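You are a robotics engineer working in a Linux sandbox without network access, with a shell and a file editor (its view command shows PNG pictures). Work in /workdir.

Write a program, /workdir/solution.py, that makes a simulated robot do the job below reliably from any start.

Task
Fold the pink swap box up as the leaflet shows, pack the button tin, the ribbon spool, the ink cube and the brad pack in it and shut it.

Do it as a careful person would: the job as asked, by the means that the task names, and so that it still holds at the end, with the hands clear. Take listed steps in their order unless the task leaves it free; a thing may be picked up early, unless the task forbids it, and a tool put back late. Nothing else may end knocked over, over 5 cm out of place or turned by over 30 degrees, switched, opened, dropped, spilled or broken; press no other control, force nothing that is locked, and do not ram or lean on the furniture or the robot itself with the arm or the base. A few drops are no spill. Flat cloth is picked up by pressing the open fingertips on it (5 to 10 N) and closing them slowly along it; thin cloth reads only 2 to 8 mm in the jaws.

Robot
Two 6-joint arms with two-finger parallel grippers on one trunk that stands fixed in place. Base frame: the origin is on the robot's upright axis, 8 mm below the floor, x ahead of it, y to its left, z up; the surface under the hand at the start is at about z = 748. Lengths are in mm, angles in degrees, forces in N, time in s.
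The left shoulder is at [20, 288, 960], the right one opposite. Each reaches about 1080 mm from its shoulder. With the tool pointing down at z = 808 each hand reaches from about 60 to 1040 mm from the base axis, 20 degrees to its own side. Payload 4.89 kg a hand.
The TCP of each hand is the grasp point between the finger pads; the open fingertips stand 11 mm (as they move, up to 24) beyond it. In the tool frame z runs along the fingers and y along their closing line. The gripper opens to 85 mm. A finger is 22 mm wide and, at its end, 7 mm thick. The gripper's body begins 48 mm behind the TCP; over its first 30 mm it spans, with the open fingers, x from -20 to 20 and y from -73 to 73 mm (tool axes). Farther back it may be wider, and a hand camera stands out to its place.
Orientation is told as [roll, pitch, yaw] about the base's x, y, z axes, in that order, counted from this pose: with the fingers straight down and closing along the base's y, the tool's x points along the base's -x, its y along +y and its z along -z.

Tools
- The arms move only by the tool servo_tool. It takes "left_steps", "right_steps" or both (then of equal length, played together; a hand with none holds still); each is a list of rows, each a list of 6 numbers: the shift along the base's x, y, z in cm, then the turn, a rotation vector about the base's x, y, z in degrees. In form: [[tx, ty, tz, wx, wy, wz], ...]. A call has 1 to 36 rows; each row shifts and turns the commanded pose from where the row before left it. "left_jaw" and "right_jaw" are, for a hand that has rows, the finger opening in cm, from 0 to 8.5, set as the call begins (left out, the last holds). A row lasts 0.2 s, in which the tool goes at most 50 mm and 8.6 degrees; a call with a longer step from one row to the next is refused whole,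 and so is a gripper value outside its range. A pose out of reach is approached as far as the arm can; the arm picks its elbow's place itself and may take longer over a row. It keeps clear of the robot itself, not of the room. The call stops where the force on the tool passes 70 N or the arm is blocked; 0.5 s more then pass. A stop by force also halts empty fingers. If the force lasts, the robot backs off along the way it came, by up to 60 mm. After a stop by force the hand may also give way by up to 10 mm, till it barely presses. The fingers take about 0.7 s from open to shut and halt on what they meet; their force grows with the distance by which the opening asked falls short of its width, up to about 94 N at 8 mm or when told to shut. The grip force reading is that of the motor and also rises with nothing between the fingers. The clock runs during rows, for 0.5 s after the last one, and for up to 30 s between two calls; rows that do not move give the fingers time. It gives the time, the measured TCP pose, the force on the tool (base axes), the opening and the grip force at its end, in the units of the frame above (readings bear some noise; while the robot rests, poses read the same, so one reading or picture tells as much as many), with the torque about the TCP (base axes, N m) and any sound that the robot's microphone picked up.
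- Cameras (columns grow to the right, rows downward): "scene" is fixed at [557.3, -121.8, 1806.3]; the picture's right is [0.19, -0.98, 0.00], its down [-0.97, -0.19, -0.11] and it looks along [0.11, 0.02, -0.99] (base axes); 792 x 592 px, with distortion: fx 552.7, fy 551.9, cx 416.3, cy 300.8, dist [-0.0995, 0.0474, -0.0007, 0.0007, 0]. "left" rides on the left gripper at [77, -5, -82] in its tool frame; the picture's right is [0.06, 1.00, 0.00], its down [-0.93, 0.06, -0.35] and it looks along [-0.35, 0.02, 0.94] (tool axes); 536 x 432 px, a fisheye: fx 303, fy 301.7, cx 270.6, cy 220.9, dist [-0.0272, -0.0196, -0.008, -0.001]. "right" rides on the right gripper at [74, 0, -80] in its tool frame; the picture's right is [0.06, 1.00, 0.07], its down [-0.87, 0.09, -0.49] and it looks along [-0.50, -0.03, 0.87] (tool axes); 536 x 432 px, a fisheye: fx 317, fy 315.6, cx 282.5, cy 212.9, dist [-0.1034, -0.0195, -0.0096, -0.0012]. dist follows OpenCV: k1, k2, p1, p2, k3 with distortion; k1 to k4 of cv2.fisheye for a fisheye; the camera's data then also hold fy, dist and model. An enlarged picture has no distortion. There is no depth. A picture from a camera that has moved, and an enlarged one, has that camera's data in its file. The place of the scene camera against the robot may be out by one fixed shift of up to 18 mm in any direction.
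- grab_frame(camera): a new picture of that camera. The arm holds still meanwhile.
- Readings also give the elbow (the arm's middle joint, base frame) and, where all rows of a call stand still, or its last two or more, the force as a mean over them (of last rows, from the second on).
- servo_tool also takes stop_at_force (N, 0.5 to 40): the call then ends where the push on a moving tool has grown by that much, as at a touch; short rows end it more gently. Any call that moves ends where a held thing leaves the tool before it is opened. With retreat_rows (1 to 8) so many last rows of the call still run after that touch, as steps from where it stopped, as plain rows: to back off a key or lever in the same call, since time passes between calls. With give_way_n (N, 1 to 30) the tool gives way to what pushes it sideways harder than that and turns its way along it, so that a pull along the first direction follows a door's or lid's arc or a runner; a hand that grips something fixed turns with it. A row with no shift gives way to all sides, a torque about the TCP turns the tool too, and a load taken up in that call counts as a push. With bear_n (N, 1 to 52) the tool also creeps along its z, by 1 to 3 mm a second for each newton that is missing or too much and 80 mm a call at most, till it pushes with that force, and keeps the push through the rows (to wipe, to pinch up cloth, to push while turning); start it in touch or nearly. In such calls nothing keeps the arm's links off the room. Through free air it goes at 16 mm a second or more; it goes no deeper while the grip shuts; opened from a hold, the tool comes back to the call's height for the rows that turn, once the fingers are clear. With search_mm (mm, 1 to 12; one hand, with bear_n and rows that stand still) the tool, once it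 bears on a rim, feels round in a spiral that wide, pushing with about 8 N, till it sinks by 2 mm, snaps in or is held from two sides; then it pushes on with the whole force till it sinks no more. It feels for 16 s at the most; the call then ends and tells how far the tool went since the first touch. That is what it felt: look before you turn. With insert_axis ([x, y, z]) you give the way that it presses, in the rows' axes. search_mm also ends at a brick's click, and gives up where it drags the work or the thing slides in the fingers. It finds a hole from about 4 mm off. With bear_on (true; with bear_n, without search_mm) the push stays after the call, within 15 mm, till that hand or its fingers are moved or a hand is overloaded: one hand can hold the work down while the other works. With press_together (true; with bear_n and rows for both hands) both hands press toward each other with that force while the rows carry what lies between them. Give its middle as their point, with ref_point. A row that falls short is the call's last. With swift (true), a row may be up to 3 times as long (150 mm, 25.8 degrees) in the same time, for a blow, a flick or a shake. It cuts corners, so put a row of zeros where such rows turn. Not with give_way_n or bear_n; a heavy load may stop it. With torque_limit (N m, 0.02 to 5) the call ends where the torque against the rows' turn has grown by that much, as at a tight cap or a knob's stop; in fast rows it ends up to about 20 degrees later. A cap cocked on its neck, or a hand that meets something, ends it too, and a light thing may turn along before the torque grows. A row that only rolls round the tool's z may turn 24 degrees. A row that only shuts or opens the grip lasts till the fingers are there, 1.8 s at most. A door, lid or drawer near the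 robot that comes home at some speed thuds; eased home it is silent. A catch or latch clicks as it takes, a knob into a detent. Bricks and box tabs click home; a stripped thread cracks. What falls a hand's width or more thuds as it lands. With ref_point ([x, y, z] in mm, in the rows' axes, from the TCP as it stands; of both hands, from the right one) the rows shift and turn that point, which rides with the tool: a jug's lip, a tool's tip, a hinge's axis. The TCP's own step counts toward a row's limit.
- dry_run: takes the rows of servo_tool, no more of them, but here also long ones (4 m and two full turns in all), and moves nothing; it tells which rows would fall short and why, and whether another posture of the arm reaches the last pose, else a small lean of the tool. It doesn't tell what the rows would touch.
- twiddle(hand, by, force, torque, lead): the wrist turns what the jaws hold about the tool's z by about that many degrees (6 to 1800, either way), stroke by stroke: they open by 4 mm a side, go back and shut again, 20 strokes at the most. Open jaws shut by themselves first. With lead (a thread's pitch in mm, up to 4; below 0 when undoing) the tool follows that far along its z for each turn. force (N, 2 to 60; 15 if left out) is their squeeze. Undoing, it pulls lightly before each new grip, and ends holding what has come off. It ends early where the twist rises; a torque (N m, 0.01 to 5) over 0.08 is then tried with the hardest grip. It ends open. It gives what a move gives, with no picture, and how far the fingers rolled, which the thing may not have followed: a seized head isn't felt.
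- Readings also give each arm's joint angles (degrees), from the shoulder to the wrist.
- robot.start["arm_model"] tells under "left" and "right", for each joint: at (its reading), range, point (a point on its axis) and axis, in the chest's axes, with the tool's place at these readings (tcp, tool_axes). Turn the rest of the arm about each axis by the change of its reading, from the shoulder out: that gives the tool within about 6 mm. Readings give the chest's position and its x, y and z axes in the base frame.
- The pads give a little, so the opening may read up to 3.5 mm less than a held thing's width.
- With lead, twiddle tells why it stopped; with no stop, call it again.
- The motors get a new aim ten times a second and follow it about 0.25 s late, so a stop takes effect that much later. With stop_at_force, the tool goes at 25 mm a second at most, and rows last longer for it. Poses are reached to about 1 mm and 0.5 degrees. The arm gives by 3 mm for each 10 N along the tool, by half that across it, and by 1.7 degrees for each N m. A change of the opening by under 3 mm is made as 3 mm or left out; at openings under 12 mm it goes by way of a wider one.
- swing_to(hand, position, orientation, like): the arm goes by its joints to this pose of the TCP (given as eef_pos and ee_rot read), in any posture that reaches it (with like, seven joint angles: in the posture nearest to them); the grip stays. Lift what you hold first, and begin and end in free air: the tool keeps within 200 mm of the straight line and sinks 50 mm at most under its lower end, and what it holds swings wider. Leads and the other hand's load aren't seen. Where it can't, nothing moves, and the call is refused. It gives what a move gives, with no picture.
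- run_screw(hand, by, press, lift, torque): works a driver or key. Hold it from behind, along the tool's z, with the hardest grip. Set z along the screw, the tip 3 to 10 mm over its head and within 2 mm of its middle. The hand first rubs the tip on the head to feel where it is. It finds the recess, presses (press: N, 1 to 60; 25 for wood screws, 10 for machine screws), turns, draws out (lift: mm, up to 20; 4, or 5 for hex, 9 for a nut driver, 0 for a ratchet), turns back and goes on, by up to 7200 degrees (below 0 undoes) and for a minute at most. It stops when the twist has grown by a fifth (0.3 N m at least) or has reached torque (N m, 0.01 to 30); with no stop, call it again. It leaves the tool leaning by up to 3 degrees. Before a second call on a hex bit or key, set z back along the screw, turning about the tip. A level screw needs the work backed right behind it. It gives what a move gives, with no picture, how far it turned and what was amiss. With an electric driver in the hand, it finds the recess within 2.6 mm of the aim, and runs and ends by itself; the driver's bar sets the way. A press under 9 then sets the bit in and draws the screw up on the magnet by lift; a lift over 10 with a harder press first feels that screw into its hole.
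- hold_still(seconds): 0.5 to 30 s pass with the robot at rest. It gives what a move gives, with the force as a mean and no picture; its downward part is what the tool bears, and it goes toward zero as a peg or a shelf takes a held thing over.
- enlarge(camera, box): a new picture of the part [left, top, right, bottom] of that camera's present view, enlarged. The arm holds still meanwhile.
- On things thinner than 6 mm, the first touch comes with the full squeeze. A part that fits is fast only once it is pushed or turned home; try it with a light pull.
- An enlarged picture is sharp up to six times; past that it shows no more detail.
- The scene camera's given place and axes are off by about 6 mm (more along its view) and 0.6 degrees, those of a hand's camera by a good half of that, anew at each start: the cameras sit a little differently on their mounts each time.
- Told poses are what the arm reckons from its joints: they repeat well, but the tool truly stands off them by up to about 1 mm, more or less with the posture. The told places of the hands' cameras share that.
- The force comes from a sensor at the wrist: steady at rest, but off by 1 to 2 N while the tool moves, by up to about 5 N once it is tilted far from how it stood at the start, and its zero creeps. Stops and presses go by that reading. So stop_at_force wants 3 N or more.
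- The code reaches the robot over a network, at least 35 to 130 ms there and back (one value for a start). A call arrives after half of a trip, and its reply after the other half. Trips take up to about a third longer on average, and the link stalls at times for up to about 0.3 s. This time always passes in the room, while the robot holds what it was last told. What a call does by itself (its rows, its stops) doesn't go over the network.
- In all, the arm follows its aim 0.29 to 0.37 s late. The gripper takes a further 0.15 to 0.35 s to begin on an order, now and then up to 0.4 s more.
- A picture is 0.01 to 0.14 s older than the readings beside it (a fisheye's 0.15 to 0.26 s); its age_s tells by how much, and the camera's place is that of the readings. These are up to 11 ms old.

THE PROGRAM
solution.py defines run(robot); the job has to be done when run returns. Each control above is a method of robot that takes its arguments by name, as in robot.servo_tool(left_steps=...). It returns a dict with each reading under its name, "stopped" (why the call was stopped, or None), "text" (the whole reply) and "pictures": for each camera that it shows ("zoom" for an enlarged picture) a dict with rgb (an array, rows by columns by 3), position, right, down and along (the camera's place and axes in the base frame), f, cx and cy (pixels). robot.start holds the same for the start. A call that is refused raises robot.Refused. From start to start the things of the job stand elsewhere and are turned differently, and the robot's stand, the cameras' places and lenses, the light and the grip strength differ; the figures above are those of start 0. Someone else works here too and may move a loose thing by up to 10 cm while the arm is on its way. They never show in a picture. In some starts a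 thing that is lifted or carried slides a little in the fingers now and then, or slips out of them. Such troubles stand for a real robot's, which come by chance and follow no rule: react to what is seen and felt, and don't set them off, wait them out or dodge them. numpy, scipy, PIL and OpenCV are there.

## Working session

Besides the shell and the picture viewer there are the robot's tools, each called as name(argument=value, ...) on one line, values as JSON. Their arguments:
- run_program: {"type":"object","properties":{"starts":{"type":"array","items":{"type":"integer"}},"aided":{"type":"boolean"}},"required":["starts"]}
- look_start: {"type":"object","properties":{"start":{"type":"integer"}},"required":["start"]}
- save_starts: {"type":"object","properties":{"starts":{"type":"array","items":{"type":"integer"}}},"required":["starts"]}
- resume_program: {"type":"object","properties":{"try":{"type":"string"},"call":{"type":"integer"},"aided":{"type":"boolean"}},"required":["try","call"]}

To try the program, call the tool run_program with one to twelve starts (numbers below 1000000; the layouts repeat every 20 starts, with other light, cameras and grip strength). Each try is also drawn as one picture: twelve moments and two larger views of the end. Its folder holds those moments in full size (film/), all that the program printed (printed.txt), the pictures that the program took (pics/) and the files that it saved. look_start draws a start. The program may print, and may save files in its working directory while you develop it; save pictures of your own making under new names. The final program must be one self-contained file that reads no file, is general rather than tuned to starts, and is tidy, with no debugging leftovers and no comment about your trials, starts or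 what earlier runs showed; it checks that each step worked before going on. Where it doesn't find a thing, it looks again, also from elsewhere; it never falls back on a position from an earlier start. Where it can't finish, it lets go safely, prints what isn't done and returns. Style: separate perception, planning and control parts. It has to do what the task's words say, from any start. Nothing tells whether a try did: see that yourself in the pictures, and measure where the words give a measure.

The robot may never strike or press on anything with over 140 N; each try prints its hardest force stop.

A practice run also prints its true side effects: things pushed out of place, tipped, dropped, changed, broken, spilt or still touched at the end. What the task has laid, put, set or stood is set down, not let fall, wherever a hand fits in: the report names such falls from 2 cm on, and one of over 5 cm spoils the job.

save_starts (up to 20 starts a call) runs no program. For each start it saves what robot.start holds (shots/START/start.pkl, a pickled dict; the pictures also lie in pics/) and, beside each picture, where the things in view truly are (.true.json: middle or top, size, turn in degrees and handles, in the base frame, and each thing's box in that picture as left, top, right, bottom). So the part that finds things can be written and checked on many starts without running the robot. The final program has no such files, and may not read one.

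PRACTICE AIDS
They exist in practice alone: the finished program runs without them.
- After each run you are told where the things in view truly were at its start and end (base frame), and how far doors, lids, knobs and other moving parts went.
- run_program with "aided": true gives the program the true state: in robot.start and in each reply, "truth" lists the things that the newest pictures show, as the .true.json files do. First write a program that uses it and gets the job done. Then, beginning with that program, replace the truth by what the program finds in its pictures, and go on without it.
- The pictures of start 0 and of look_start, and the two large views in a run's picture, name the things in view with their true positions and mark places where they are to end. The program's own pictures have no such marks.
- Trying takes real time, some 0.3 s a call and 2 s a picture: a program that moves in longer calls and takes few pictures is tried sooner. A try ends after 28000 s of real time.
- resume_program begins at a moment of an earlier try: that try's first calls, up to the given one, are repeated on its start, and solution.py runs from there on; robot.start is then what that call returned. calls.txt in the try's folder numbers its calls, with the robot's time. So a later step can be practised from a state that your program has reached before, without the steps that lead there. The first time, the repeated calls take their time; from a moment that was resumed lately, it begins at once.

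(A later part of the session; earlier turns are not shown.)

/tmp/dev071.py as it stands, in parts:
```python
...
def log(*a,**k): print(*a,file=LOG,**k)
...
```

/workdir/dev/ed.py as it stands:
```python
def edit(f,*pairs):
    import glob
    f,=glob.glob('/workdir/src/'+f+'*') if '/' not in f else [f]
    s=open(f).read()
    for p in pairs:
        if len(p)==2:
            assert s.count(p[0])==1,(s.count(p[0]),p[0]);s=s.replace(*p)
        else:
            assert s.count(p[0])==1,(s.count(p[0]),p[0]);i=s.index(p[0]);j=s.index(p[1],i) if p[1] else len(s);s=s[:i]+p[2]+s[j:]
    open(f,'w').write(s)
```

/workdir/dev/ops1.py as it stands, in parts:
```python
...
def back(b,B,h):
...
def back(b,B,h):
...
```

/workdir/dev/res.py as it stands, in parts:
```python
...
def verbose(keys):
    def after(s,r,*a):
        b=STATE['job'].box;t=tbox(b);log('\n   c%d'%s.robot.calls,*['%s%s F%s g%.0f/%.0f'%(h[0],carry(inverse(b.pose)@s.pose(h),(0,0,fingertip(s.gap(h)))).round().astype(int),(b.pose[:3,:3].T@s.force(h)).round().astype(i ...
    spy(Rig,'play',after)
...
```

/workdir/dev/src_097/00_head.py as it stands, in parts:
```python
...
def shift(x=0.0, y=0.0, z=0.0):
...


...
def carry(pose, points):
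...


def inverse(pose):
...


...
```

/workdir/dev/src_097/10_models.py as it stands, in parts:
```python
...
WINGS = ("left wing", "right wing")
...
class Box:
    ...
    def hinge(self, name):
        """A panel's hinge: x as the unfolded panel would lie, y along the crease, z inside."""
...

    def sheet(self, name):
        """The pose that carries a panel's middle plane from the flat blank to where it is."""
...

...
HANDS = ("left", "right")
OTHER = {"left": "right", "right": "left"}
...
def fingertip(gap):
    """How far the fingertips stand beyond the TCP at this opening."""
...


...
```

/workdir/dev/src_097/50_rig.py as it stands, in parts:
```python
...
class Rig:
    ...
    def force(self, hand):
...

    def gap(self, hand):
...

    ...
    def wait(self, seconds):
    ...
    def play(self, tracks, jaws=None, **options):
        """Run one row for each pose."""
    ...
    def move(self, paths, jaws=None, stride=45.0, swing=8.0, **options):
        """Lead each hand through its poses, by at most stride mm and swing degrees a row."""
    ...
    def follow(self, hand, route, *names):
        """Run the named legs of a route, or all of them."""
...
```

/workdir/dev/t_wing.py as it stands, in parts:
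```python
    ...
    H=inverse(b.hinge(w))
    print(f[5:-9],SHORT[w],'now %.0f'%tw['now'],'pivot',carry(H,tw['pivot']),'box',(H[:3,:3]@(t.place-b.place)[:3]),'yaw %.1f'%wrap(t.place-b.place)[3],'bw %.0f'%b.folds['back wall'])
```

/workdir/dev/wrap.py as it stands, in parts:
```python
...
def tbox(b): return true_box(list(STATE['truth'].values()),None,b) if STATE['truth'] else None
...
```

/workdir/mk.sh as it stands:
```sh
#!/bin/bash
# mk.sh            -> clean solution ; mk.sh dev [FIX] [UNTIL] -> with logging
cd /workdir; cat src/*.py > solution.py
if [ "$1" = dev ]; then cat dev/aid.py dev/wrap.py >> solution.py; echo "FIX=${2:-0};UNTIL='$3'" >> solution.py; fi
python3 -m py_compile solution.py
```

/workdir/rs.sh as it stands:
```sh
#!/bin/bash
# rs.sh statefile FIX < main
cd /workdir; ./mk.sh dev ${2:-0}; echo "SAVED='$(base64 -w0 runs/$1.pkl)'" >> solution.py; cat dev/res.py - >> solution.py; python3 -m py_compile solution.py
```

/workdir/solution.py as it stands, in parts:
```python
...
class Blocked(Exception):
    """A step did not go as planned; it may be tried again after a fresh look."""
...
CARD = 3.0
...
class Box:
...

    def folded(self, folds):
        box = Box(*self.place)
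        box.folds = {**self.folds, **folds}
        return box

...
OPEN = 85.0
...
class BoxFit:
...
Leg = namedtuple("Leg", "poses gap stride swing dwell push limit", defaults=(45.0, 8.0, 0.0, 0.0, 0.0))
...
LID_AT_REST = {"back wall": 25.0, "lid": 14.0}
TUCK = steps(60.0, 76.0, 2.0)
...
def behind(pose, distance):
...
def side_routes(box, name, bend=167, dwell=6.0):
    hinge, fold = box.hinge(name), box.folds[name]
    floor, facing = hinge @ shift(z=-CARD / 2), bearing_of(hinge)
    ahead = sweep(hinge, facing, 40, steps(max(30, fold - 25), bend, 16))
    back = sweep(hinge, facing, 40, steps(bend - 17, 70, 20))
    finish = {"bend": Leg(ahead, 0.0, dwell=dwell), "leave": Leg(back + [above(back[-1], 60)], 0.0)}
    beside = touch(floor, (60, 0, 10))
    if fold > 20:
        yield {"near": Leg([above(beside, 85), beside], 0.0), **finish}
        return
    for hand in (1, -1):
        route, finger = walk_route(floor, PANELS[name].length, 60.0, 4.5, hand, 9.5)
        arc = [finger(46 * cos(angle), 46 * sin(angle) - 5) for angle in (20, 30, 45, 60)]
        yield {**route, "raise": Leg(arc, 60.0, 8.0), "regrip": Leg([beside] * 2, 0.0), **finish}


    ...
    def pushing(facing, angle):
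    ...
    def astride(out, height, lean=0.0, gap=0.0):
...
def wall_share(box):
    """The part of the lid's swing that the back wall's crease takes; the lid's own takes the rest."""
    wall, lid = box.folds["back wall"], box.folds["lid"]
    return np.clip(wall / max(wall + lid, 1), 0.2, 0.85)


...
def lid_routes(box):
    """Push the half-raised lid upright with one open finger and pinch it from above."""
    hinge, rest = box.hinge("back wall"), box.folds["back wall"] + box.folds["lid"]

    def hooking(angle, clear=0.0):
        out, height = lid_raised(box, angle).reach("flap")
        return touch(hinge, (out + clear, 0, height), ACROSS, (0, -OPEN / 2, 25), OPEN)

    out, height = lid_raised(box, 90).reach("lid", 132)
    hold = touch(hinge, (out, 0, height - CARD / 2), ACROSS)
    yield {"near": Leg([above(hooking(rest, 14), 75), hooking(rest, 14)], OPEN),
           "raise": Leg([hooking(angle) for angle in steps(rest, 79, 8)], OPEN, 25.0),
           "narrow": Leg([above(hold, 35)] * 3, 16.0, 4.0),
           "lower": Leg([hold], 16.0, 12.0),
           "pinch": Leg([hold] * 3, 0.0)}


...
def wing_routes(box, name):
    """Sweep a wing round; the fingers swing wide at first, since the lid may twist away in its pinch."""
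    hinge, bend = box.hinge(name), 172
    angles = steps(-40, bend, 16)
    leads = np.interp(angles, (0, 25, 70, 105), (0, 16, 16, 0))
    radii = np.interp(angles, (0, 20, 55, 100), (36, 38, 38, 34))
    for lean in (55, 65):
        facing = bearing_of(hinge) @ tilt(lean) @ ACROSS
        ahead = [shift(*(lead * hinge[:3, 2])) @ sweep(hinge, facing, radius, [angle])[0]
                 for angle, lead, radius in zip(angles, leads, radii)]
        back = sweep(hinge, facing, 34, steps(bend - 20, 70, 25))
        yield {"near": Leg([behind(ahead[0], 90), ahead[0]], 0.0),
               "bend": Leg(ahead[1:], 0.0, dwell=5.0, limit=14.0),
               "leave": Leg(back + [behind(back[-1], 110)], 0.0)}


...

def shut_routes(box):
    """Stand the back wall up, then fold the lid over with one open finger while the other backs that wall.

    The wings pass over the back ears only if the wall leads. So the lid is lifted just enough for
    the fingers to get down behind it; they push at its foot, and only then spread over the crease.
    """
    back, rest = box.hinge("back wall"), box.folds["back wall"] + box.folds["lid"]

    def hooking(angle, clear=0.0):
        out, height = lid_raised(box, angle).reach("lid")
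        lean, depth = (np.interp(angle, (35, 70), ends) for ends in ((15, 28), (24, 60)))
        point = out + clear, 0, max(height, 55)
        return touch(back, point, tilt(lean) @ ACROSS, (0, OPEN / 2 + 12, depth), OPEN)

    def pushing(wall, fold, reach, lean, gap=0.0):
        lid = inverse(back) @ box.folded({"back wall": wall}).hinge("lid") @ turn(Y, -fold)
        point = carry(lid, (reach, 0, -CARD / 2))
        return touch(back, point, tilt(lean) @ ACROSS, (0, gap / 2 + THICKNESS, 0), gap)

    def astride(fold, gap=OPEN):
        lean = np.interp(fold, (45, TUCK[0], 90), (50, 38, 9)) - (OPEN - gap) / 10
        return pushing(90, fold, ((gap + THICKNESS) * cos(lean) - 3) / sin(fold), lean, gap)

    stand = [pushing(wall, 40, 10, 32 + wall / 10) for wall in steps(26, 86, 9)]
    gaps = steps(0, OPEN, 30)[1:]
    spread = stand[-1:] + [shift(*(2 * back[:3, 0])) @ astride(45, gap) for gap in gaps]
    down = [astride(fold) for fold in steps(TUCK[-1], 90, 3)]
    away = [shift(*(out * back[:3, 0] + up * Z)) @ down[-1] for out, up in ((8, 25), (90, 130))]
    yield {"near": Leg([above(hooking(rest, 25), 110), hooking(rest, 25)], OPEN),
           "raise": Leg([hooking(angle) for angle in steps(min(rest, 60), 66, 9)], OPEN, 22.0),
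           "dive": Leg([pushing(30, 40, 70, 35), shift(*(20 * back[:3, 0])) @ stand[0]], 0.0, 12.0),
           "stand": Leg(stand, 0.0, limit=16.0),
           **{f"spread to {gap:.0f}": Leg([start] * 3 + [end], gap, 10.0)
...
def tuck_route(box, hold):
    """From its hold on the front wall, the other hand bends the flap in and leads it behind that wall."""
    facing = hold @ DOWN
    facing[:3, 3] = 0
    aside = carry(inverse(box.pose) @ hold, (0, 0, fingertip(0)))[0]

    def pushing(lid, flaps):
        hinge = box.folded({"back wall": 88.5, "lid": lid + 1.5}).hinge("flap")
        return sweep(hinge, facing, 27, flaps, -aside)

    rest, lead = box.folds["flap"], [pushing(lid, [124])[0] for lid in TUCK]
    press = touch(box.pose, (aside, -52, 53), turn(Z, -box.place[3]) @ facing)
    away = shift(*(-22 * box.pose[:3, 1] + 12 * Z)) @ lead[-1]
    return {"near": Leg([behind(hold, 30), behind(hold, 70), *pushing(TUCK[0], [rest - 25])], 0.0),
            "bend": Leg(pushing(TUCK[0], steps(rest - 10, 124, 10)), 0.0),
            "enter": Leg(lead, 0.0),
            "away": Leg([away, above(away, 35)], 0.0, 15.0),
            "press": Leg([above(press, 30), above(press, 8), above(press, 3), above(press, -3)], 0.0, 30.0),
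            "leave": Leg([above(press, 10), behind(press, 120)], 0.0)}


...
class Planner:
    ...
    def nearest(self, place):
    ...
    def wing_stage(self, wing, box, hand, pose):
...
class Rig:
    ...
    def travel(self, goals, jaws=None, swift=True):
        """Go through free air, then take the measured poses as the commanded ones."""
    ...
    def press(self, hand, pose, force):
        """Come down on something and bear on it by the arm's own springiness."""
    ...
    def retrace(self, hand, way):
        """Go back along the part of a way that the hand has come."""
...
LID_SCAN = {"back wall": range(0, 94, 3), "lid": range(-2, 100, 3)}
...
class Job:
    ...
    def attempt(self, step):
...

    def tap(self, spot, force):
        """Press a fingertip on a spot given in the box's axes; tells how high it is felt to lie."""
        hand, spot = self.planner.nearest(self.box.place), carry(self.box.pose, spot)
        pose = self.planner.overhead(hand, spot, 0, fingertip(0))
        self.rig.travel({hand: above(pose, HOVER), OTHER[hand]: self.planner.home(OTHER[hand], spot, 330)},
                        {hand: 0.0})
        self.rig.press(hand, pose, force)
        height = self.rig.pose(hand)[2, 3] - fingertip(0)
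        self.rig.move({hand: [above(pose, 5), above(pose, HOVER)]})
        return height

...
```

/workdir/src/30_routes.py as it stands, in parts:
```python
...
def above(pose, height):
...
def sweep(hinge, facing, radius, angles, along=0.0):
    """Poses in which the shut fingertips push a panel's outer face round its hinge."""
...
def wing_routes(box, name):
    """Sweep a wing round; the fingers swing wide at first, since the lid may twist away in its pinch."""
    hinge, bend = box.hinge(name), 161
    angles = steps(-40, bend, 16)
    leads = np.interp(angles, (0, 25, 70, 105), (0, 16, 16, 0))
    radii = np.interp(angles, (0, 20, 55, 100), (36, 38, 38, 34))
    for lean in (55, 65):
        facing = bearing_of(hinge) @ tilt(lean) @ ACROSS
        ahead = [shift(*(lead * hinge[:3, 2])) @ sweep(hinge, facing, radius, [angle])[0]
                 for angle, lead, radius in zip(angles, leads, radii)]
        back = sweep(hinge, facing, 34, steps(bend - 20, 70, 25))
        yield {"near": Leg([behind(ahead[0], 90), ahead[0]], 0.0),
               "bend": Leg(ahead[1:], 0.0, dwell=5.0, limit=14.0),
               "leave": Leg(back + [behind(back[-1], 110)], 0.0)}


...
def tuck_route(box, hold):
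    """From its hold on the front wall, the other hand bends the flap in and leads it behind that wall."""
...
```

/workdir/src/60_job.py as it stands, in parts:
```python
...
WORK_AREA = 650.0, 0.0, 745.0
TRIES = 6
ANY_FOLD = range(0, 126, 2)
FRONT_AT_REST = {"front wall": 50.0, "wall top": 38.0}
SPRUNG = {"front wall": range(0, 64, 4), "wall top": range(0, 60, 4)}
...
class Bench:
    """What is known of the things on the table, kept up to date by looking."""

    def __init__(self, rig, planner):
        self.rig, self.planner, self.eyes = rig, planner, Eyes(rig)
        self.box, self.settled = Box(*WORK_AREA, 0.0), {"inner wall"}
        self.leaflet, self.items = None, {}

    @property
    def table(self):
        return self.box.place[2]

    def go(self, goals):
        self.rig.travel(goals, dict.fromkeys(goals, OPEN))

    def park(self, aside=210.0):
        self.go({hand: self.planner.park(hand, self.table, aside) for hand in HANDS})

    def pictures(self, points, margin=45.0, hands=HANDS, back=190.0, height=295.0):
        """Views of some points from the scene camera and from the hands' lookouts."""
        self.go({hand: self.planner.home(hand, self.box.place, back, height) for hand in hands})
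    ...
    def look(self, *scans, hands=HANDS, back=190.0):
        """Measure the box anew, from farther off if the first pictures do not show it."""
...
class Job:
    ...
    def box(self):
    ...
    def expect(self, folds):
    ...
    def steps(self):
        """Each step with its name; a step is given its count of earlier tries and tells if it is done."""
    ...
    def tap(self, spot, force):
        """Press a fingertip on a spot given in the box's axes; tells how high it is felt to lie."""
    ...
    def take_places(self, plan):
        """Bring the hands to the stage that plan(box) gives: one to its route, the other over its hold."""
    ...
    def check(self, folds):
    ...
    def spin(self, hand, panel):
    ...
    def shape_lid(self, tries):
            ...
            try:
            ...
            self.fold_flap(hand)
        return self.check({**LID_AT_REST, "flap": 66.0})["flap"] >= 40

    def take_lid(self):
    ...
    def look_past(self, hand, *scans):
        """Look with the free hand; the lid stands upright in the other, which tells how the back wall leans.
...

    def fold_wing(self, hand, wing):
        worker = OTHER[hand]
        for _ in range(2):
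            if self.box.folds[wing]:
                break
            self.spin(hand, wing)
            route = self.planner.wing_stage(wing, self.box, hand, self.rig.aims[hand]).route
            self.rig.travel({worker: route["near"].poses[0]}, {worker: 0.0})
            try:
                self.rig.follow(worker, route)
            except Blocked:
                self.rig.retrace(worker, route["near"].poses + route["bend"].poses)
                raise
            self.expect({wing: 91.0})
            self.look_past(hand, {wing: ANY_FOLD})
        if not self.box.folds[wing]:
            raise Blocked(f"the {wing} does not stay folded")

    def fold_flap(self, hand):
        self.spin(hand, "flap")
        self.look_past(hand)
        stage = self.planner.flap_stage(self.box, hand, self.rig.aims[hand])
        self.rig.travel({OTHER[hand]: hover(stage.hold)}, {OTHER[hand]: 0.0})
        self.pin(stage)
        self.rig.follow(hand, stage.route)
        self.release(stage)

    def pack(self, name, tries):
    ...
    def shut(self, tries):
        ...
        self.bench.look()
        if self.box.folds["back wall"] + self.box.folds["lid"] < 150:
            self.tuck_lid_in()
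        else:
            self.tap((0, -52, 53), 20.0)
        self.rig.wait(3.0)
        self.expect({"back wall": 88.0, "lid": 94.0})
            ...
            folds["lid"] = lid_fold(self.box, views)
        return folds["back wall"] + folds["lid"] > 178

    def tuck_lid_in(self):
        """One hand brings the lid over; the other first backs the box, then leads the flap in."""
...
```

View /tmp/w.png

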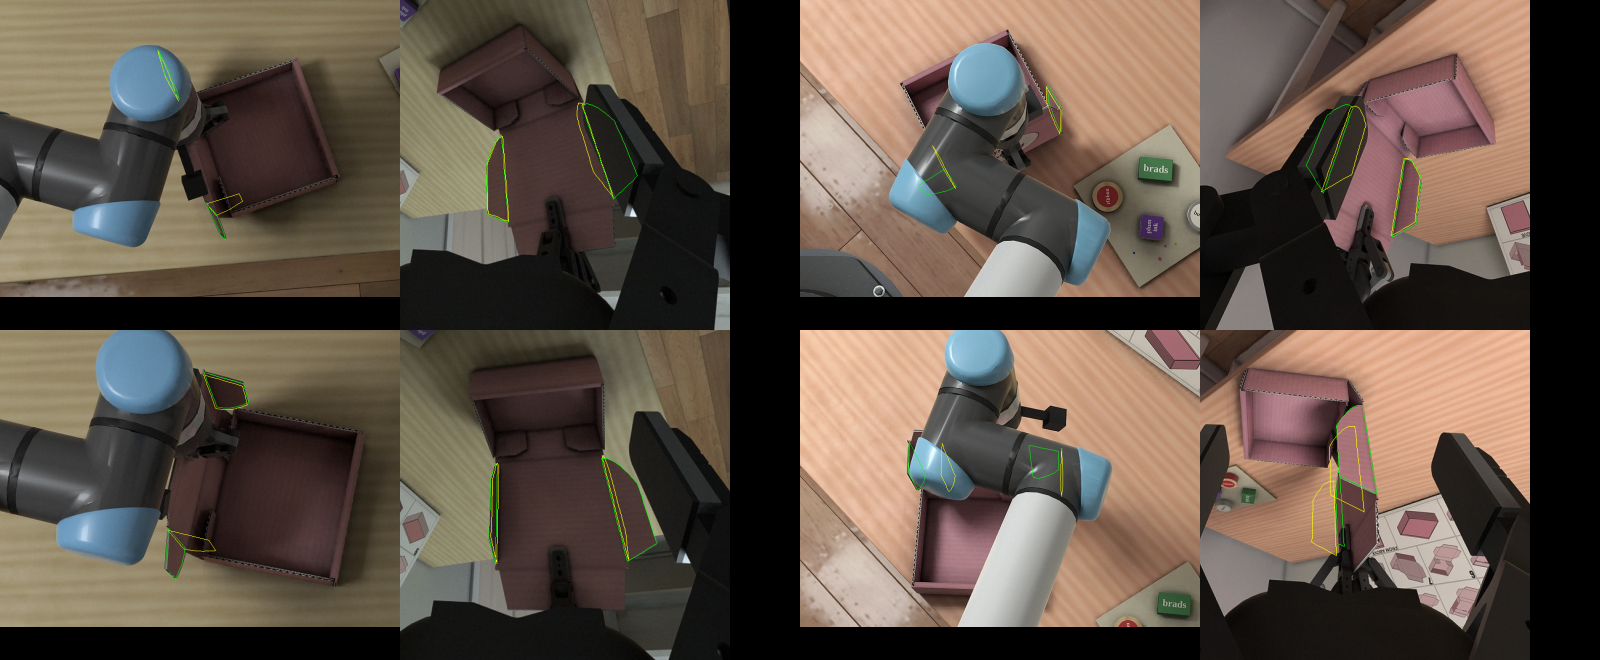

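```bash
cd /workdir && python3 - <<'E'
exec(open('dev/ed.py').read())
edit('30',("box.hinge(name), 161","box.hinge(name), 168"),
("""    radii = np.interp(angles, (0, 20, 55, 100), (36, 38, 38, 34))
""",""),
("""        ahead = [shift(*(lead * hinge[:3, 2])) @ sweep(hinge, facing, radius, [angle])[0]
                 for angle, lead, radius in zip(angles, leads, radii)]
""","""        ahead = [shift(*(lead * hinge[:3, 2])) @ pose
                 for lead, pose in zip(leads, sweep(hinge, facing, 34, angles))]
"""))
E
cat > dev/x_tuck.py <<'E'
def rep(job,tag):
    r=job.rig;r.wait(0.5);b=job.box;t=tbox(b);tip=carry(inverse(t.pose)@t.sheet('flap'),(0,326.8,0))
    log('\n  ',tag,'bw %.1f l %.1f f %.1f'%tuple(t.folds[n] for n in('back wall','lid','flap')),'tip',tip[1:],*['%s%s F%s'%(h[0],carry(inverse(t.pose)@r.pose(h),(0,0,fingertip(r.gap(h))))[1:],(b.pose[:3,:3].T@r.force(h))[1:]) for h in HANDS],end='')
E
cat dev/x_tuck.py - <<'E' | ./rs.sh 100_start303/state_445
def main(job):
    self=job;self.bench.settled.update((*WINGS, "flap"));self.bench.look()
    stage = self.take_places(self.planner.shut_stage)
    lid, tuck = stage.route, tuck_route(self.box, stage.hold)
    worker, helper = stage.worker, OTHER[stage.worker]
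    self.rig.move({helper: [above(stage.hold, height) for height in (8, 2, -3.5)]})
    self.rig.follow(worker, lid, *itertools.takewhile(lambda name: name != "enter", lid))
    self.rig.follow(helper, tuck, "near", "bend");rep(job,'bend')
    self.rig.play({worker: lid["enter"].poses, helper: tuck["enter"].poses}, stop_at_force=25.0);rep(job,'enter')
    self.rig.move({worker:lid['down'].poses[1:2]});rep(job,'deeper')
    for k in range(1,7):
        self.rig.move({helper:[shift(*(-3*k*self.box.pose[:3,1]))@tuck['enter'].poses[-1]]});rep(job,'out %d'%(3*k))
E
```

```text
(no output)
```

resume_program(try="100_start303", call=445, aided=true)

```text
start 303: the program ran to its end; ended at 798 s after 35 calls; force stops 0; side effects: none; picture: runs/101_start303/film.png
truly, at the start (base frame, mm): pink swap box middle [583.0, 54.0, 750.0], turned -56.0 degrees; button tin middle [498.0, -277.0, 764.0], turned -164.0 degrees; pink swap box inside top [585.0, 55.0, 752.0], turned -56.0 degrees; ribbon spool middle [620.0, -291.0, 764.0], turned 59.0 degrees; ink cube middle [562.0, -307.0, 765.0], turned 2.0 degrees; brad pack middle [530.0, -212.0, 764.0], turned -130.0 degrees; pink swap box front wall middle [494.0, -5.0, 750.0], turned to -0.0 degrees (shut 90.0, open 0.0); pink swap box wall top middle [471.0, -21.0, 750.0], turned to -0.0 degrees (shut 90.0, open 0.0); pink swap box right side middle [648.0, -43.0, 750.0], turned to 0.0 degrees (shut 90.0, open 0.0); pink swap box right front ear middle [558.0, -103.0, 750.0], turned to -0.0 degrees (shut 90.0, open 0.0); pink swap box inner wall middle [448.0, -36.0, 750.0], turned to -0.0 degrees (shut 90.0, open 0.0); pink swap box left side middle [519.0, 151.0, 750.0], turned to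 0.0 degrees (shut 90.0, open 0.0); pink swap box back wall middle [672.0, 113.0, 750.0], turned to -0.0 degrees (shut 90.0, open 0.0); pink swap box left front ear middle [429.0, 92.0, 750.0], turned to -0.0 degrees (shut 90.0, open 0.0); supplies board middle [556.0, -278.0, 752.0], turned -37.0 degrees; pink swap box right back ear middle [736.0, 16.0, 750.0], turned to 0.0 degrees (shut 90.0, open 0.0)
truly, at the end (base frame, mm): pink swap box middle [564.0, 8.0, 750.0], turned -58.0 degrees; button tin middle [525.0, 18.0, 761.0], turned -161.0 degrees; pink swap box inside top [565.0, 9.0, 752.0], turned -58.0 degrees; ribbon spool middle [581.0, 53.0, 761.0], turned 62.0 degrees; ink cube middle [558.0, -40.0, 762.0], turned 33.0 degrees; brad pack middle [613.0, -4.0, 761.0], turned -148.0 degrees; pink swap box lid flap middle [506.0, -29.0, 809.0], turned to 92.1 degrees (shut 90.0, open 0.0); pink swap box wall top middle [498.0, -34.0, 800.0], turned to 90.2 degrees (shut 90.0, open 0.0); pink swap box lid middle [572.0, 13.0, 815.0], turned to 82.4 degrees (shut 90.0, open 0.0); pink swap box back wall middle [634.0, 52.0, 775.0], turned to 86.5 degrees (shut 90.0, open 0.0); pink swap box front wall middle [495.0, -36.0, 775.0], turned to 89.4 degrees (shut 90.0, open 0.0); pink swap box inner wall middle [501.0, -32.0, 775.0], turned to 89.0 degrees (shut 90.0, open 0.0); pink swap box left back ear middle [597.0, 103.0, 775.0], turned to 89.4 degrees (shut 90.0, open 0.0); pink swap box right back ear middle [664.0, -4.0, 775.0], turned to 89.4 degrees (shut 90.0, open 0.0); pink swap box right front ear middle [531.0, -87.0, 775.0], turned to 89.6 degrees (shut 90.0, open 0.0); pink swap box left lid wing middle [520.0, 83.0, 796.0], turned to 90.0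 degrees (shut 90.0, open 0.0)
truly, parts that move: pink swap box front wall turns from 90 (shut) to 0 (open) degrees: -0 at the start, -0 to 90.5 on the way, 89.4 at the end; pink swap box wall top turns from 90 (shut) to 0 (open) degrees: -0 at the start, -0 to 98.2 on the way, 90.2 at the end; pink swap box right side turns from 90 (shut) to 0 (open) degrees: 0 at the start, 0 to 159.2 on the way, 90 at the end; pink swap box right front ear turns from 90 (shut) to 0 (open) degrees: -0 at the start, -73.1 to 147.8 on the way, 89.6 at the end; pink swap box inner wall turns from 90 (shut) to 0 (open) degrees: -0 at the start, -0 to 107.9 on the way, 89 at the end; pink swap box left side turns from 90 (shut) to 0 (open) degrees: 0 at the start, 0 to 159.8 on the way, 90.2 at the end; pink swap box back wall turns from 90 (shut) to 0 (open) degrees: -0 at the start, -0.1 to 90.5 on the way, 86.5 at the end; pink swap box left front ear turns from 90 (shut) to 0 (open) degrees: -0 at the start, -75.1 to 148.3 on the way, 89.6 at the end
```

```bash
cd /workdir && cp dev/solution_097.py solution.py; cut -c1-200 runs/101_start303/log.txt | sed 's/ dwell.*//' | tail -10; grep -n "^def steps" -A4 src/00_head.py; grep -n "TUCK" src/*.py | cut -c1-140
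```

```text
 gl 2.0 0.69 stage 35 l:near+raise [-1  3  2]  t0 l=51 f=69  l:dive [ 0  1 -1]  t0 bw=42 l=28 lbe=88 rbe=90  l:stand+spread to 28+spread to 57+spread to 85+swing [0 2 0]  t0 bw=90 l=58 f=66 lbe=90 rbe
   bend bw 85.3 l 67.8 f 107.6 tip [-57.5  79.1] l[51.3 63.2] F[ 7.3 -4.2] r[-59.6  98.5] F[-8.8  4.8]
   enter bw 86.4 l 82.0 f 114.6 tip [-55.5  41.3] l[45.1 55.2] F[ 8.8 -3.3] r[-70.7  59.7] F[-11.    3.5]
   deeper bw 86.5 l 82.4 f 114.1 tip [-55.9  40. ] l[44.1 54.4] F[10.4 -1.3] r[-71.3  58.4] F[-12.    1.8]
   out 3 bw 86.5 l 82.4 f 111.7 tip [-57.6  39.6] l[44.1 54.2] F[ 6.8 -0.7] r[-72.   58.5] F[-7.7  1. ]
   out 6 bw 86.5 l 82.4 f 99.6 tip [-66.5  38.9] l[44.6 54.1] F[ 5.1 -0.9] r[-74.   58.5] F[-7.   0.9]
   out 9 bw 86.5 l 82.4 f 92.1 tip [-72.   39.4] l[44.7 54. ] F[ 3.4 -0.7] r[-75.3  58.6] F[-5.3  1.4]
   out 12 bw 86.5 l 82.4 f 92.1 tip [-72.   39.4] l[45.8 54.2] F[ 1. -1.] r[-75.6  59.7] F[-2.   1.6]
   out 15 bw 86.5 l 82.4 f 92.1 tip [-72.   39.4] l[45.8 54.1] F[ 1. -1.] r[-78.   59.6] F[-2.4  1.6]
   out 18 bw 86.5 l 82.4 f 92.1 tip [-72.   39.4] l[45.8 54.1] F[ 1.2 -1. ] r[-81.5  59.5] F[-2.4  1.7]
83:def steps(first, last, stride):
84-    """Even steps from first to last, both included, none longer than stride."""
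85-    return np.linspace(first, last, max(2, int(np.ceil(abs(last - first) / stride)) + 1))
86-
87-
src/30_routes.py:11:TUCK = steps(60.0, 76.0, 2.0)
src/30_routes.py:320:        lean = np.interp(fold, (45, TUCK[0], 90), (50, 38, 9)) - (OPEN - gap) / 10
src/30_routes.py:326:    down = [astride(fold) for fold in steps(TUCK[-1], 90, 3)]
src/30_routes.py:334:           "swing": Leg([astride(fold) for fold in steps(50, TUCK[0], 5)], OPEN, limit=14.0),
src/30_routes.py:335:           "enter": Leg([astride(fold) for fold in TUCK], OPEN),
src/30_routes.py:350:    rest, lead = box.folds["flap"], [pushing(lid, [124])[0] for lid in TUCK]
src/30_routes.py:353:    return {"near": Leg([behind(hold, 30), behind(hold, 70), *pushing(TUCK[0], [rest - 25])], 0.0),
src/30_routes.py:354:            "bend": Leg(pushing(TUCK[0], steps(rest - 10, 124, 10)), 0.0),
```

```bash
cd /workdir && grep -n 'folds\["back wall"\] + \|folds\["back wall"\], ' src/*.py | cut -c1-150; python3 - <<'E'
exec(open('dev/ed.py').read())
edit('10',('''    def folded(self, folds):
''','''    @property
    def swing(self):
        """How far the lid has come over, from 0 when it lies flat to 180 when it is shut."""
        return self.folds["back wall"] + self.folds["lid"]

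    def folded(self, folds):
'''))
edit('30',
("TUCK = steps(60.0, 76.0, 2.0)\n","TUCK = 60.0, 76.0\nAJAR, TUCKED, SHUT = 150.0, 172.0, 178.0\n"),
('''    wall, lid = box.folds["back wall"], box.folds["lid"]
    return np.clip(wall / max(wall + lid, 1), 0.2, 0.85)
''','''    return np.clip(box.folds["back wall"] / max(box.swing, 1), 0.2, 0.85)
'''),
('''    hinge, rest = box.hinge("back wall"), box.folds["back wall"] + box.folds["lid"]
''','''    hinge, rest = box.hinge("back wall"), box.swing
'''),
('''    back, rest = box.hinge("back wall"), box.folds["back wall"] + box.folds["lid"]
''','''    back, rest = box.hinge("back wall"), box.swing
'''),
('''def shut_routes(box):
''','''def tuck_folds(box):
    """The lid's folds while its flap is led in; a lid that is ajar is taken about where it stands."""
    return steps(np.clip(box.swing - 93, TUCK[0], TUCK[1] - 3), TUCK[1], 2.0)


def shut_routes(box):
'''),
('''    stand = [pushing(wall, 40, 10, 32 + wall / 10) for wall in steps(26, 86, 9)]
''','''    def away(pose):
        return [shift(*(out * back[:3, 0] + up * Z)) @ pose for out, up in ((8, 25), (90, 130))]

    down = [astride(fold) for fold in steps(TUCK[1] + 3, 90, 3)]
    enter = [astride(fold) for fold in tuck_folds(box)] + down[:1]
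    finish = {"enter": Leg(enter, OPEN),
              "down": Leg(down, OPEN, limit=14.0),
              "leave": Leg(away(down[-1]), OPEN, 30.0)}
    if rest > AJAR:
        yield {"near": Leg(away(enter[0])[::-1] + enter[:1], OPEN, 20.0), **finish}
        return
    stand = [pushing(wall, 40, 10, 32 + wall / 10) for wall in steps(26, 86, 9)]
'''),
('''    down = [astride(fold) for fold in steps(TUCK[-1], 90, 3)]
    away = [shift(*(out * back[:3, 0] + up * Z)) @ down[-1] for out, up in ((8, 25), (90, 130))]
''',''),
('''           "enter": Leg([astride(fold) for fold in TUCK], OPEN),
           "down": Leg(down, OPEN, limit=14.0),
           "leave": Leg(away, OPEN, 30.0)}
''','''           **finish}
'''),
('''    """From its hold on the front wall, the other hand bends the flap in and leads it behind that wall."""
''','''    """From its hold on the front wall, the other hand bends the flap in and leads it behind that wall.

    It then backs off level, or it would drag the flap's edge up onto the wall.
    """
'''),
('''    rest, lead = box.folds["flap"], [pushing(lid, [124])[0] for lid in TUCK]
''','''    rest, folds = box.folds["flap"], tuck_folds(box)
    lead = [pushing(lid, [124])[0] for lid in folds]
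'''),
('''    away = shift(*(-22 * box.pose[:3, 1] + 12 * Z)) @ lead[-1]
    return {"near": Leg([behind(hold, 30), behind(hold, 70), *pushing(TUCK[0], [rest - 25])], 0.0),
            "bend": Leg(pushing(TUCK[0], steps(rest - 10, 124, 10)), 0.0),
            "enter": Leg(lead, 0.0),
            "away": Leg([away, above(away, 35)], 0.0, 15.0),
''','''    away = [shift(*(up * Z - out * box.pose[:3, 1])) @ lead[-1] for out, up in ((11, 1), (22, 12), (22, 47))]
    return {"off": Leg([behind(hold, 30), behind(hold, 70)], 0.0),
            "bend": Leg(pushing(folds[0], [rest - 25, *steps(rest - 10, 124, 10)]), 0.0),
            "enter": Leg(lead, 0.0),
            "away": Leg(away, 0.0, 10.0),
'''))
edit('60',
('''        if self.box.folds["back wall"] + self.box.folds["lid"] < 150:
            self.tuck_lid_in()
        else:
            self.tap((0, -52, 53), 20.0)
''','''        self.tuck_lid_in()
'''),
('''        return folds["back wall"] + folds["lid"] > 178
''','''        return self.box.swing > SHUT
'''),
('''        self.rig.follow(helper, tuck, "near", "bend")
        self.rig.play({worker: lid["enter"].poses, helper: tuck["enter"].poses}, stop_at_force=25.0)
        self.rig.follow(helper, tuck, "away")
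''','''        self.rig.follow(helper, tuck, "off")
        if self.box.swing < TUCKED:
            self.rig.follow(helper, tuck, "bend")
            self.rig.play({worker: lid["enter"].poses, helper: tuck["enter"].poses}, stop_at_force=25.0)
            self.rig.follow(helper, tuck, "away")
'''),
('''    def fold_wing(self, hand, wing):
        worker = OTHER[hand]
        for _ in range(2):
            if self.box.folds[wing]:
                break
            self.spin(hand, wing)
            route = self.planner.wing_stage(wing, self.box, hand, self.rig.aims[hand]).route
            self.rig.travel({worker: route["near"].poses[0]}, {worker: 0.0})
            try:
                self.rig.follow(worker, route)
            except Blocked:
                self.rig.retrace(worker, route["near"].poses + route["bend"].poses)
                raise
            self.expect({wing: 91.0})
            self.look_past(hand, {wing: ANY_FOLD})
        if not self.box.folds[wing]:
            raise Blocked(f"the {wing} does not stay folded")
''','''    def fold_wing(self, hand, wing):
        """The robot itself may hide the wing, so it counts as folded only if its spring was felt too."""
        for _ in range(3):
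            if self.box.folds[wing]:
                break
            self.spin(hand, wing)
            stage = self.planner.wing_stage(wing, self.box, hand, self.rig.aims[hand])
            if self.sweep_wing(OTHER[hand], stage.route) > WING_SPRING / 2:
                self.expect({wing: 91.0})
                self.look_past(hand, {wing: ANY_FOLD})
            else:
                self.look_past(hand)
        if not self.box.folds[wing]:
            raise Blocked(f"the {wing} does not stay folded")

    def sweep_wing(self, hand, route):
        """Run a wing's route; gives the force with which the bent wing pushed back."""
        self.rig.travel({hand: route["near"].poses[0]}, {hand: 0.0})
        try:
            self.rig.follow(hand, route, "near", "bend")
            loaded = self.rig.force(hand)
            self.rig.follow(hand, route, "leave")
        except Blocked:
            self.rig.retrace(hand, route["near"].poses + route["bend"].poses)
            raise
        return np.linalg.norm(loaded - self.rig.force(hand))
'''),
('''        return self.check({**LID_AT_REST, "flap": 66.0})["flap"] >= 40
''','''        folds = self.check({**LID_AT_REST, "flap": 66.0})
        return min(folds[name] for name in (*WINGS, "flap")) >= 40
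'''),
("TRIES = 6\n","TRIES = 6\nWING_SPRING = 3.5\n"))
edit('30',('''               "leave": Leg(back + [behind(back[-1], 110)], 0.0)}
''','''               "leave": Leg(back + [behind(back[-1], 110)], 0.0, dwell=0.5)}
'''))
E
echo "spy(Job,'sweep_wing',lambda s,r,h,ro:log(' SPRING',r if isinstance(r,str) else '%.1f'%r,end=''))" >> dev/wrap.py
./mk.sh && awk 'length>110' solution.py; grep -n "self.tap(" src/60_job.py; cp dev/solution_097.py solution.py
echo "wing errors in the last look of shape_lid:"; for f in runs/0[89]*/log.txt runs/100*/log.txt; do sed -n '/^# shape_lid/,/^# pack/p' $f | grep '^  L' | tail -1 | grep -o '[lr]w=[-0-9]*([-+0-9]*)'; done | tr '\n' ' '
```

```text
src/30_routes.py:193:    wall, lid = box.folds["back wall"], box.folds["lid"]
src/30_routes.py:208:    hinge, rest = box.hinge("back wall"), box.folds["back wall"] + box.folds["lid"]
src/30_routes.py:226:    walls = steps(box.folds["back wall"], fold, 15)[1:]
src/30_routes.py:306:    back, rest = box.hinge("back wall"), box.folds["back wall"] + box.folds["lid"]
src/60_job.py:481:        if self.box.folds["back wall"] + self.box.folds["lid"] < 150:
src/60_job.py:492:        return folds["back wall"] + folds["lid"] > 178
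248:        self.box.place[2] = self.tap(CARD * Z, 16.0) - CARD
wing errors in the last look of shape_lid:
```

```bash
cd /workdir && python3 - <<'E'
exec(open('dev/ed.py').read())
edit('60',
('''    def tap(self, spot, force):
        """Press a fingertip on a spot given in the box's axes; tells how high it is felt to lie."""
        hand, spot = self.planner.nearest(self.box.place), carry(self.box.pose, spot)
''','''    def feel_table(self):
        """Press a fingertip on the middle of the base; tells how high the table under it lies."""
        hand, spot = self.planner.nearest(self.box.place), carry(self.box.pose, CARD * Z)
'''),
('''        self.rig.press(hand, pose, force)
        height = self.rig.pose(hand)[2, 3] - fingertip(0)
''','''        self.rig.press(hand, pose, 16.0)
        height = self.rig.pose(hand)[2, 3] - fingertip(0) - CARD
'''),
("self.tap(CARD * Z, 16.0) - CARD","self.feel_table()"))
E
./rs.sh 100_start303/state_445 <<'E'
def main(job):
    job.bench.settled.update((*WINGS, "flap"));job.bench.look(LID_SCAN)
    job.attempt(job.shut);log('\nDONE')
    job.expect({"lid":86.0});job.tuck_lid_in();log('\nPRESSED AGAIN')
E
grep -c "feel_table" solution.py
```

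```text
2
```

resume_program(try="100_start303", call=474, aided=true)

```text
start 303: the program ran to its end; ended at 885 s after 60 calls; force stops 1, the hardest at 96 N; side effects: none; picture: runs/102_start303/film.png
truly, at the start (base frame, mm): pink swap box middle [583.0, 54.0, 750.0], turned -56.0 degrees; button tin middle [498.0, -277.0, 764.0], turned -164.0 degrees; pink swap box inside top [585.0, 55.0, 752.0], turned -56.0 degrees; ribbon spool middle [620.0, -291.0, 764.0], turned 59.0 degrees; ink cube middle [562.0, -307.0, 765.0], turned 2.0 degrees; brad pack middle [530.0, -212.0, 764.0], turned -130.0 degrees; pink swap box front wall middle [494.0, -5.0, 750.0], turned to -0.0 degrees (shut 90.0, open 0.0); pink swap box wall top middle [471.0, -21.0, 750.0], turned to -0.0 degrees (shut 90.0, open 0.0); pink swap box right side middle [648.0, -43.0, 750.0], turned to 0.0 degrees (shut 90.0, open 0.0); pink swap box right front ear middle [558.0, -103.0, 750.0], turned to -0.0 degrees (shut 90.0, open 0.0); pink swap box inner wall middle [448.0, -36.0, 750.0], turned to -0.0 degrees (shut 90.0, open 0.0); pink swap box left side middle [519.0, 151.0, 750.0], turned to 0.0 degrees (shut 90.0, open 0.0); pink swap box back wall middle [672.0, 113.0, 750.0], turned to -0.0 degrees (shut 90.0, open 0.0); pink swap box left front ear middle [429.0, 92.0, 750.0], turned to -0.0 degrees (shut 90.0, open 0.0); supplies board middle [556.0, -278.0, 752.0], turned -37.0 degrees; pink swap box right back ear middle [736.0, 16.0, 750.0], turned to 0.0 degrees (shut 90.0, open 0.0)
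truly, at the end (base frame, mm): pink swap box middle [585.0, 19.0, 750.0], turned -59.0 degrees; pink swap box wall top middle [518.0, -21.0, 800.0], turned to 88.4 degrees (shut 90.0, open 0.0); pink swap box front wall middle [515.0, -23.0, 775.0], turned to 89.4 degrees (shut 90.0, open 0.0); pink swap box inner wall middle [521.0, -19.0, 776.0], turned to 90.8 degrees (shut 90.0, open 0.0); pink swap box lid flap middle [525.0, -17.0, 773.0], turned to 84.9 degrees (shut 90.0, open 0.0); pink swap box back wall middle [656.0, 62.0, 775.0], turned to 87.6 degrees (shut 90.0, open 0.0); pink swap box right front ear middle [550.0, -75.0, 775.0], turned to 89.6 degrees (shut 90.0, open 0.0); pink swap box left back ear middle [619.0, 114.0, 775.0], turned to 89.5 degrees (shut 90.0, open 0.0); pink swap box right back ear middle [685.0, 6.0, 775.0], turned to 89.5 degrees (shut 90.0, open 0.0); pink swap box lid middle [591.0, 23.0, 797.0], turned to 94.8 degrees (shut 90.0, open 0.0); pink swap box left side middle [538.0, 98.0, 775.0], turned to 90.2 degrees (shut 90.0, open 0.0); pink swap box left lid wing middle [544.0, 96.0, 777.0], turned to 89.8 degrees (shut 90.0, open 0.0); pink swap box right lid wing middle [634.0, -53.0, 777.0], turned to 89.8 degrees (shut 90.0, open 0.0); pink swap box right side middle [632.0, -59.0, 775.0], turned to 90.0 degrees (shut 90.0, open 0.0); supplies board middle [556.0, -278.0, 752.0], turned -37.0 degrees; swap box leaflet middle [1005.0, 49.0, 881.0], turned -89.0 degrees
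truly, parts that move: pink swap box front wall turns from 90 (shut) to 0 (open) degrees: -0 at the start, -0 to 90.5 on the way, 89.4 at the end; pink swap box wall top turns from 90 (shut) to 0 (open) degrees: -0 at the start, -0 to 90.5 on the way, 88.4 at the end; pink swap box right side turns from 90 (shut) to 0 (open) degrees: 0 at the start, 0 to 90 on the way, 90 at the end; pink swap box right front ear turns from 90 (shut) to 0 (open) degrees: -0 at the start, -0 to 89.6 on the way, 89.6 at the end; pink swap box inner wall turns from 90 (shut) to 0 (open) degrees: -0 at the start, -0 to 90.8 on the way, 90.8 at the end; pink swap box left side turns from 90 (shut) to 0 (open) degrees: 0 at the start, 0 to 90.2 on the way, 90.2 at the end; pink swap box back wall turns from 90 (shut) to 0 (open) degrees: -0 at the start, -0 to 90.5 on the way, 87.6 at the end; pink swap box left front ear turns from 90 (shut) to 0 (open) degrees: -0 at the start, -0 to 89.6 on the way, 89.6 at the end
```

```bash
cd /workdir && cp dev/solution_097.py solution.py; sed 's/ lbe=[0-9]*//g; s/ rbe=[0-9]*//g; s/  */ /g' runs/102_start303/log.txt | cut -c1-600; grep -n "def take_places" -A14 src/60_job.py | tail -6; grep -n "def passage" -A16 src/40_plan.py; grep -n "^def hover" -A4 src/*.py
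```

```text
 L1 0.82 fw=90 wt=90 iw=90 bw=84 l=81 f=63(-27) ls=90 rs=90 lfe=90 rfe=90 lw=91 rw=91

# shut t=798 c4 
 L2 0.82 f=63(-27)
 gl 1.5 0.70 stage 35
 STOP@13 stopped in row 10 (left hand): the force on the tool passed its limit at 96 N (the readings are from after the stop); the commanded pose is now the measured one []
 l:near [1 3 4] t0 bw=28 l=82 f=112 BLOCKED stopped in row 10 (left hand): the force on the tool passed its limit at 96 N (the readings are from after the stop); the commanded pose is now the measured one

 L3 moved [26. 15. 0.] 0.83 bw=49 l=47 f=63(-5)

# shut 1 t=820 c21 
 L4 0.84 f=63(-5)
 gl 2.7 0.77 stage 36 l:near+raise [ 1 1 -1] t0 bw=50 l=49 l:dive [ 0 0 -1] t0 bw=50 l=49 l:stand+spread to 28+spread to 57+spread to 85+swing [ 0 1 -1] t0 bw=86 l=65 f=68 r:off [ 0 -2 2] t0 bw=84 l=67 f=68 r:bend [ 0 -5 1] t0 bw=84 l=66 f=109 r:away [ 0 -2 2] t0 bw=86 l=82 f=92 l:down [-1 0 9] t0 bw=87 l=88 f=90 r:press [ 1 -7 34] t0 bw=87 l=88 f=89 l:leave [ 0 0 -1] t0 l=95 f=85 r:leave [ 0 -2 1] t0 bw=88 l=95 f=85 dwell 1N 2N f=85 bw=88 l=95
 L5 0.88 bw=86 l=94 f=63(-22)

DONE
 gl 0.5 0.78 stage 36 l:near [ 0 2 -1] t0 bw=88 l=95 f=85 r:off [ 0 -2 1] t0 bw=88 l=95 l:down [0 0 0] t0 bw=88 l=95 r:press [ 0 -2 2] t0 bw=88 l=95 f=85 l:leave [ 0 0 -1] t0 l=95 f=85 r:leave [ 0 -2 2] t0 bw=88 l=95 f=85 
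PRESSED AGAIN
218-                        {worker: first.gap, holder: 0.0})
219-        correction = self.bench.glance(HANDS)
220-        return stage._replace(route=corrected(stage.route, correction), hold=correction @ stage.hold)
221-
222-    def pin(self, stage, force=34.0):
223-        self.rig.press(OTHER[stage.worker], stage.hold, force)
181:    def passage(self, box, hand, goal, other):
182-        """The margin of a hand's way in to a goal, past the box and the other hand."""
183-        arm = self.arms[hand]
184-        centres, radii = arm.balls(arm.glide(self.home(hand, box.place, 330), goal, 12), 30.0)
185-        card = (cKDTree(box.points()).query(centres)[0] - radii).min()
186-        return 15 + 2 * min(card, apart(*self.arms[OTHER[hand]].balls([other], 0.0), centres, radii)[0])
187-
188-    def pinned_stage(self, box, routes, passing):
189-        """The best way to run one of routes(box) on the pinned box while it passes through some folds."""
190-        return self.pair(box, either_way(routes(box)), base_holds(box), swept(box, *passing))
191-
192-    def lock_stage(self, box):
193-        routes, holds = either_way(front_lock_routes(box)), base_holds(box, SIDEWAYS)
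194-        keep_off = swept(box, *(dict(zip(FRONT, (90, 90, fold))) for fold in (0, 45)))
195-        return self.pair(box, routes, holds, keep_off, sequel=tab_press)
196-
197-    def wing_stage(self, wing, box, hand, pose):
src/40_plan.py:27:def hover(hold):
src/40_plan.py-28-    return behind(above(hold, 15), HOVER)
src/40_plan.py-29-
src/40_plan.py-30-
src/40_plan.py-31-def poses_of(route):
```

```bash
cd /workdir && python3 - <<'E'
exec(open('dev/ed.py').read())
edit('30',
('''    def away(pose):
        return [shift(*(out * back[:3, 0] + up * Z)) @ pose for out, up in ((8, 25), (90, 130))]
''','''    def off(pose, *offsets):
        return [shift(*(out * back[:3, 0] + up * Z)) @ pose for out, up in offsets]
'''),
("Leg(away(down[-1]), OPEN, 30.0)}","Leg(off(down[-1], (8, 25), (90, 130)), OPEN, 30.0)}"),
("""        yield {"near": Leg(away(enter[0])[::-1] + enter[:1], OPEN, 20.0), **finish}
""","""        yield {"near": Leg(off(enter[0], (60, 110), (28, 6), (0, 0)), OPEN, limit=14.0), **finish}
"""))
E
./rs.sh 100_start303/state_445 <<'E'
def main(job):
    job.bench.settled.update((*WINGS, "flap"));job.bench.look(LID_SCAN)
    job.attempt(job.shut);log('\nDONE')
E
grep -c "(28, 6)" solution.py
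```

```text
1
```

resume_program(try="100_start303", call=474, aided=true)

```text
start 303: the program ran to its end; ended at 871 s after 50 calls; force stops 0; side effects: none; picture: runs/103_start303/film.png
truly, at the start (base frame, mm): pink swap box middle [583.0, 54.0, 750.0], turned -56.0 degrees; button tin middle [498.0, -277.0, 764.0], turned -164.0 degrees; pink swap box inside top [585.0, 55.0, 752.0], turned -56.0 degrees; ribbon spool middle [620.0, -291.0, 764.0], turned 59.0 degrees; ink cube middle [562.0, -307.0, 765.0], turned 2.0 degrees; brad pack middle [530.0, -212.0, 764.0], turned -130.0 degrees; pink swap box front wall middle [494.0, -5.0, 750.0], turned to -0.0 degrees (shut 90.0, open 0.0); pink swap box wall top middle [471.0, -21.0, 750.0], turned to -0.0 degrees (shut 90.0, open 0.0); pink swap box right side middle [648.0, -43.0, 750.0], turned to 0.0 degrees (shut 90.0, open 0.0); pink swap box right front ear middle [558.0, -103.0, 750.0], turned to -0.0 degrees (shut 90.0, open 0.0); pink swap box inner wall middle [448.0, -36.0, 750.0], turned to -0.0 degrees (shut 90.0, open 0.0); pink swap box left side middle [519.0, 151.0, 750.0], turned to 0.0 degrees (shut 90.0, open 0.0); pink swap box back wall middle [672.0, 113.0, 750.0], turned to -0.0 degrees (shut 90.0, open 0.0); pink swap box left front ear middle [429.0, 92.0, 750.0], turned to -0.0 degrees (shut 90.0, open 0.0); supplies board middle [556.0, -278.0, 752.0], turned -37.0 degrees; pink swap box right back ear middle [736.0, 16.0, 750.0], turned to 0.0 degrees (shut 90.0, open 0.0)
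truly, at the end (base frame, mm): pink swap box middle [560.0, 6.0, 750.0], turned -58.0 degrees; pink swap box wall top middle [494.0, -35.0, 800.0], turned to 89.8 degrees (shut 90.0, open 0.0); pink swap box left lid wing middle [518.0, 83.0, 778.0], turned to 89.5 degrees (shut 90.0, open 0.0); pink swap box left side middle [512.0, 84.0, 775.0], turned to 90.2 degrees (shut 90.0, open 0.0); pink swap box right front ear middle [527.0, -88.0, 775.0], turned to 89.6 degrees (shut 90.0, open 0.0); pink swap box front wall middle [491.0, -37.0, 775.0], turned to 89.4 degrees (shut 90.0, open 0.0); pink swap box inner wall middle [497.0, -33.0, 776.0], turned to 89.3 degrees (shut 90.0, open 0.0); pink swap box lid flap middle [501.0, -31.0, 774.0], turned to 85.4 degrees (shut 90.0, open 0.0); pink swap box left back ear middle [594.0, 101.0, 775.0], turned to 89.5 degrees (shut 90.0, open 0.0); pink swap box lid middle [566.0, 10.0, 797.0], turned to 94.3 degrees (shut 90.0, open 0.0); pink swap box right lid wing middle [610.0, -65.0, 778.0], turned to 89.5 degrees (shut 90.0, open 0.0); pink swap box right side middle [609.0, -72.0, 775.0], turned to 90.0 degrees (shut 90.0, open 0.0); supplies board middle [556.0, -278.0, 752.0], turned -37.0 degrees; pink swap box back wall middle [631.0, 50.0, 775.0], turned to 87.6 degrees (shut 90.0, open 0.0); pink swap box right back ear middle [660.0, -6.0, 775.0], turned to 89.5 degrees (shut 90.0, open 0.0)
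truly, parts that move: pink swap box front wall turns from 90 (shut) to 0 (open) degrees: -0 at the start, -0 to 89.5 on the way, 89.4 at the end; pink swap box wall top turns from 90 (shut) to 0 (open) degrees: -0 at the start, -0 to 90 on the way, 89.8 at the end; pink swap box right side turns from 90 (shut) to 0 (open) degrees: 0 at the start, 0 to 90 on the way, 90 at the end; pink swap box right front ear turns from 90 (shut) to 0 (open) degrees: -0 at the start, -0 to 89.6 on the way, 89.6 at the end; pink swap box inner wall turns from 90 (shut) to 0 (open) degrees: -0 at the start, -0 to 89.3 on the way, 89.3 at the end; pink swap box left side turns from 90 (shut) to 0 (open) degrees: 0 at the start, 0 to 90.2 on the way, 90.2 at the end; pink swap box back wall turns from 90 (shut) to 0 (open) degrees: -0 at the start, -0 to 89.3 on the way, 87.6 at the end; pink swap box left front ear turns from 90 (shut) to 0 (open) degrees: -0 at the start, -0 to 89.6 on the way, 89.6 at the end
```

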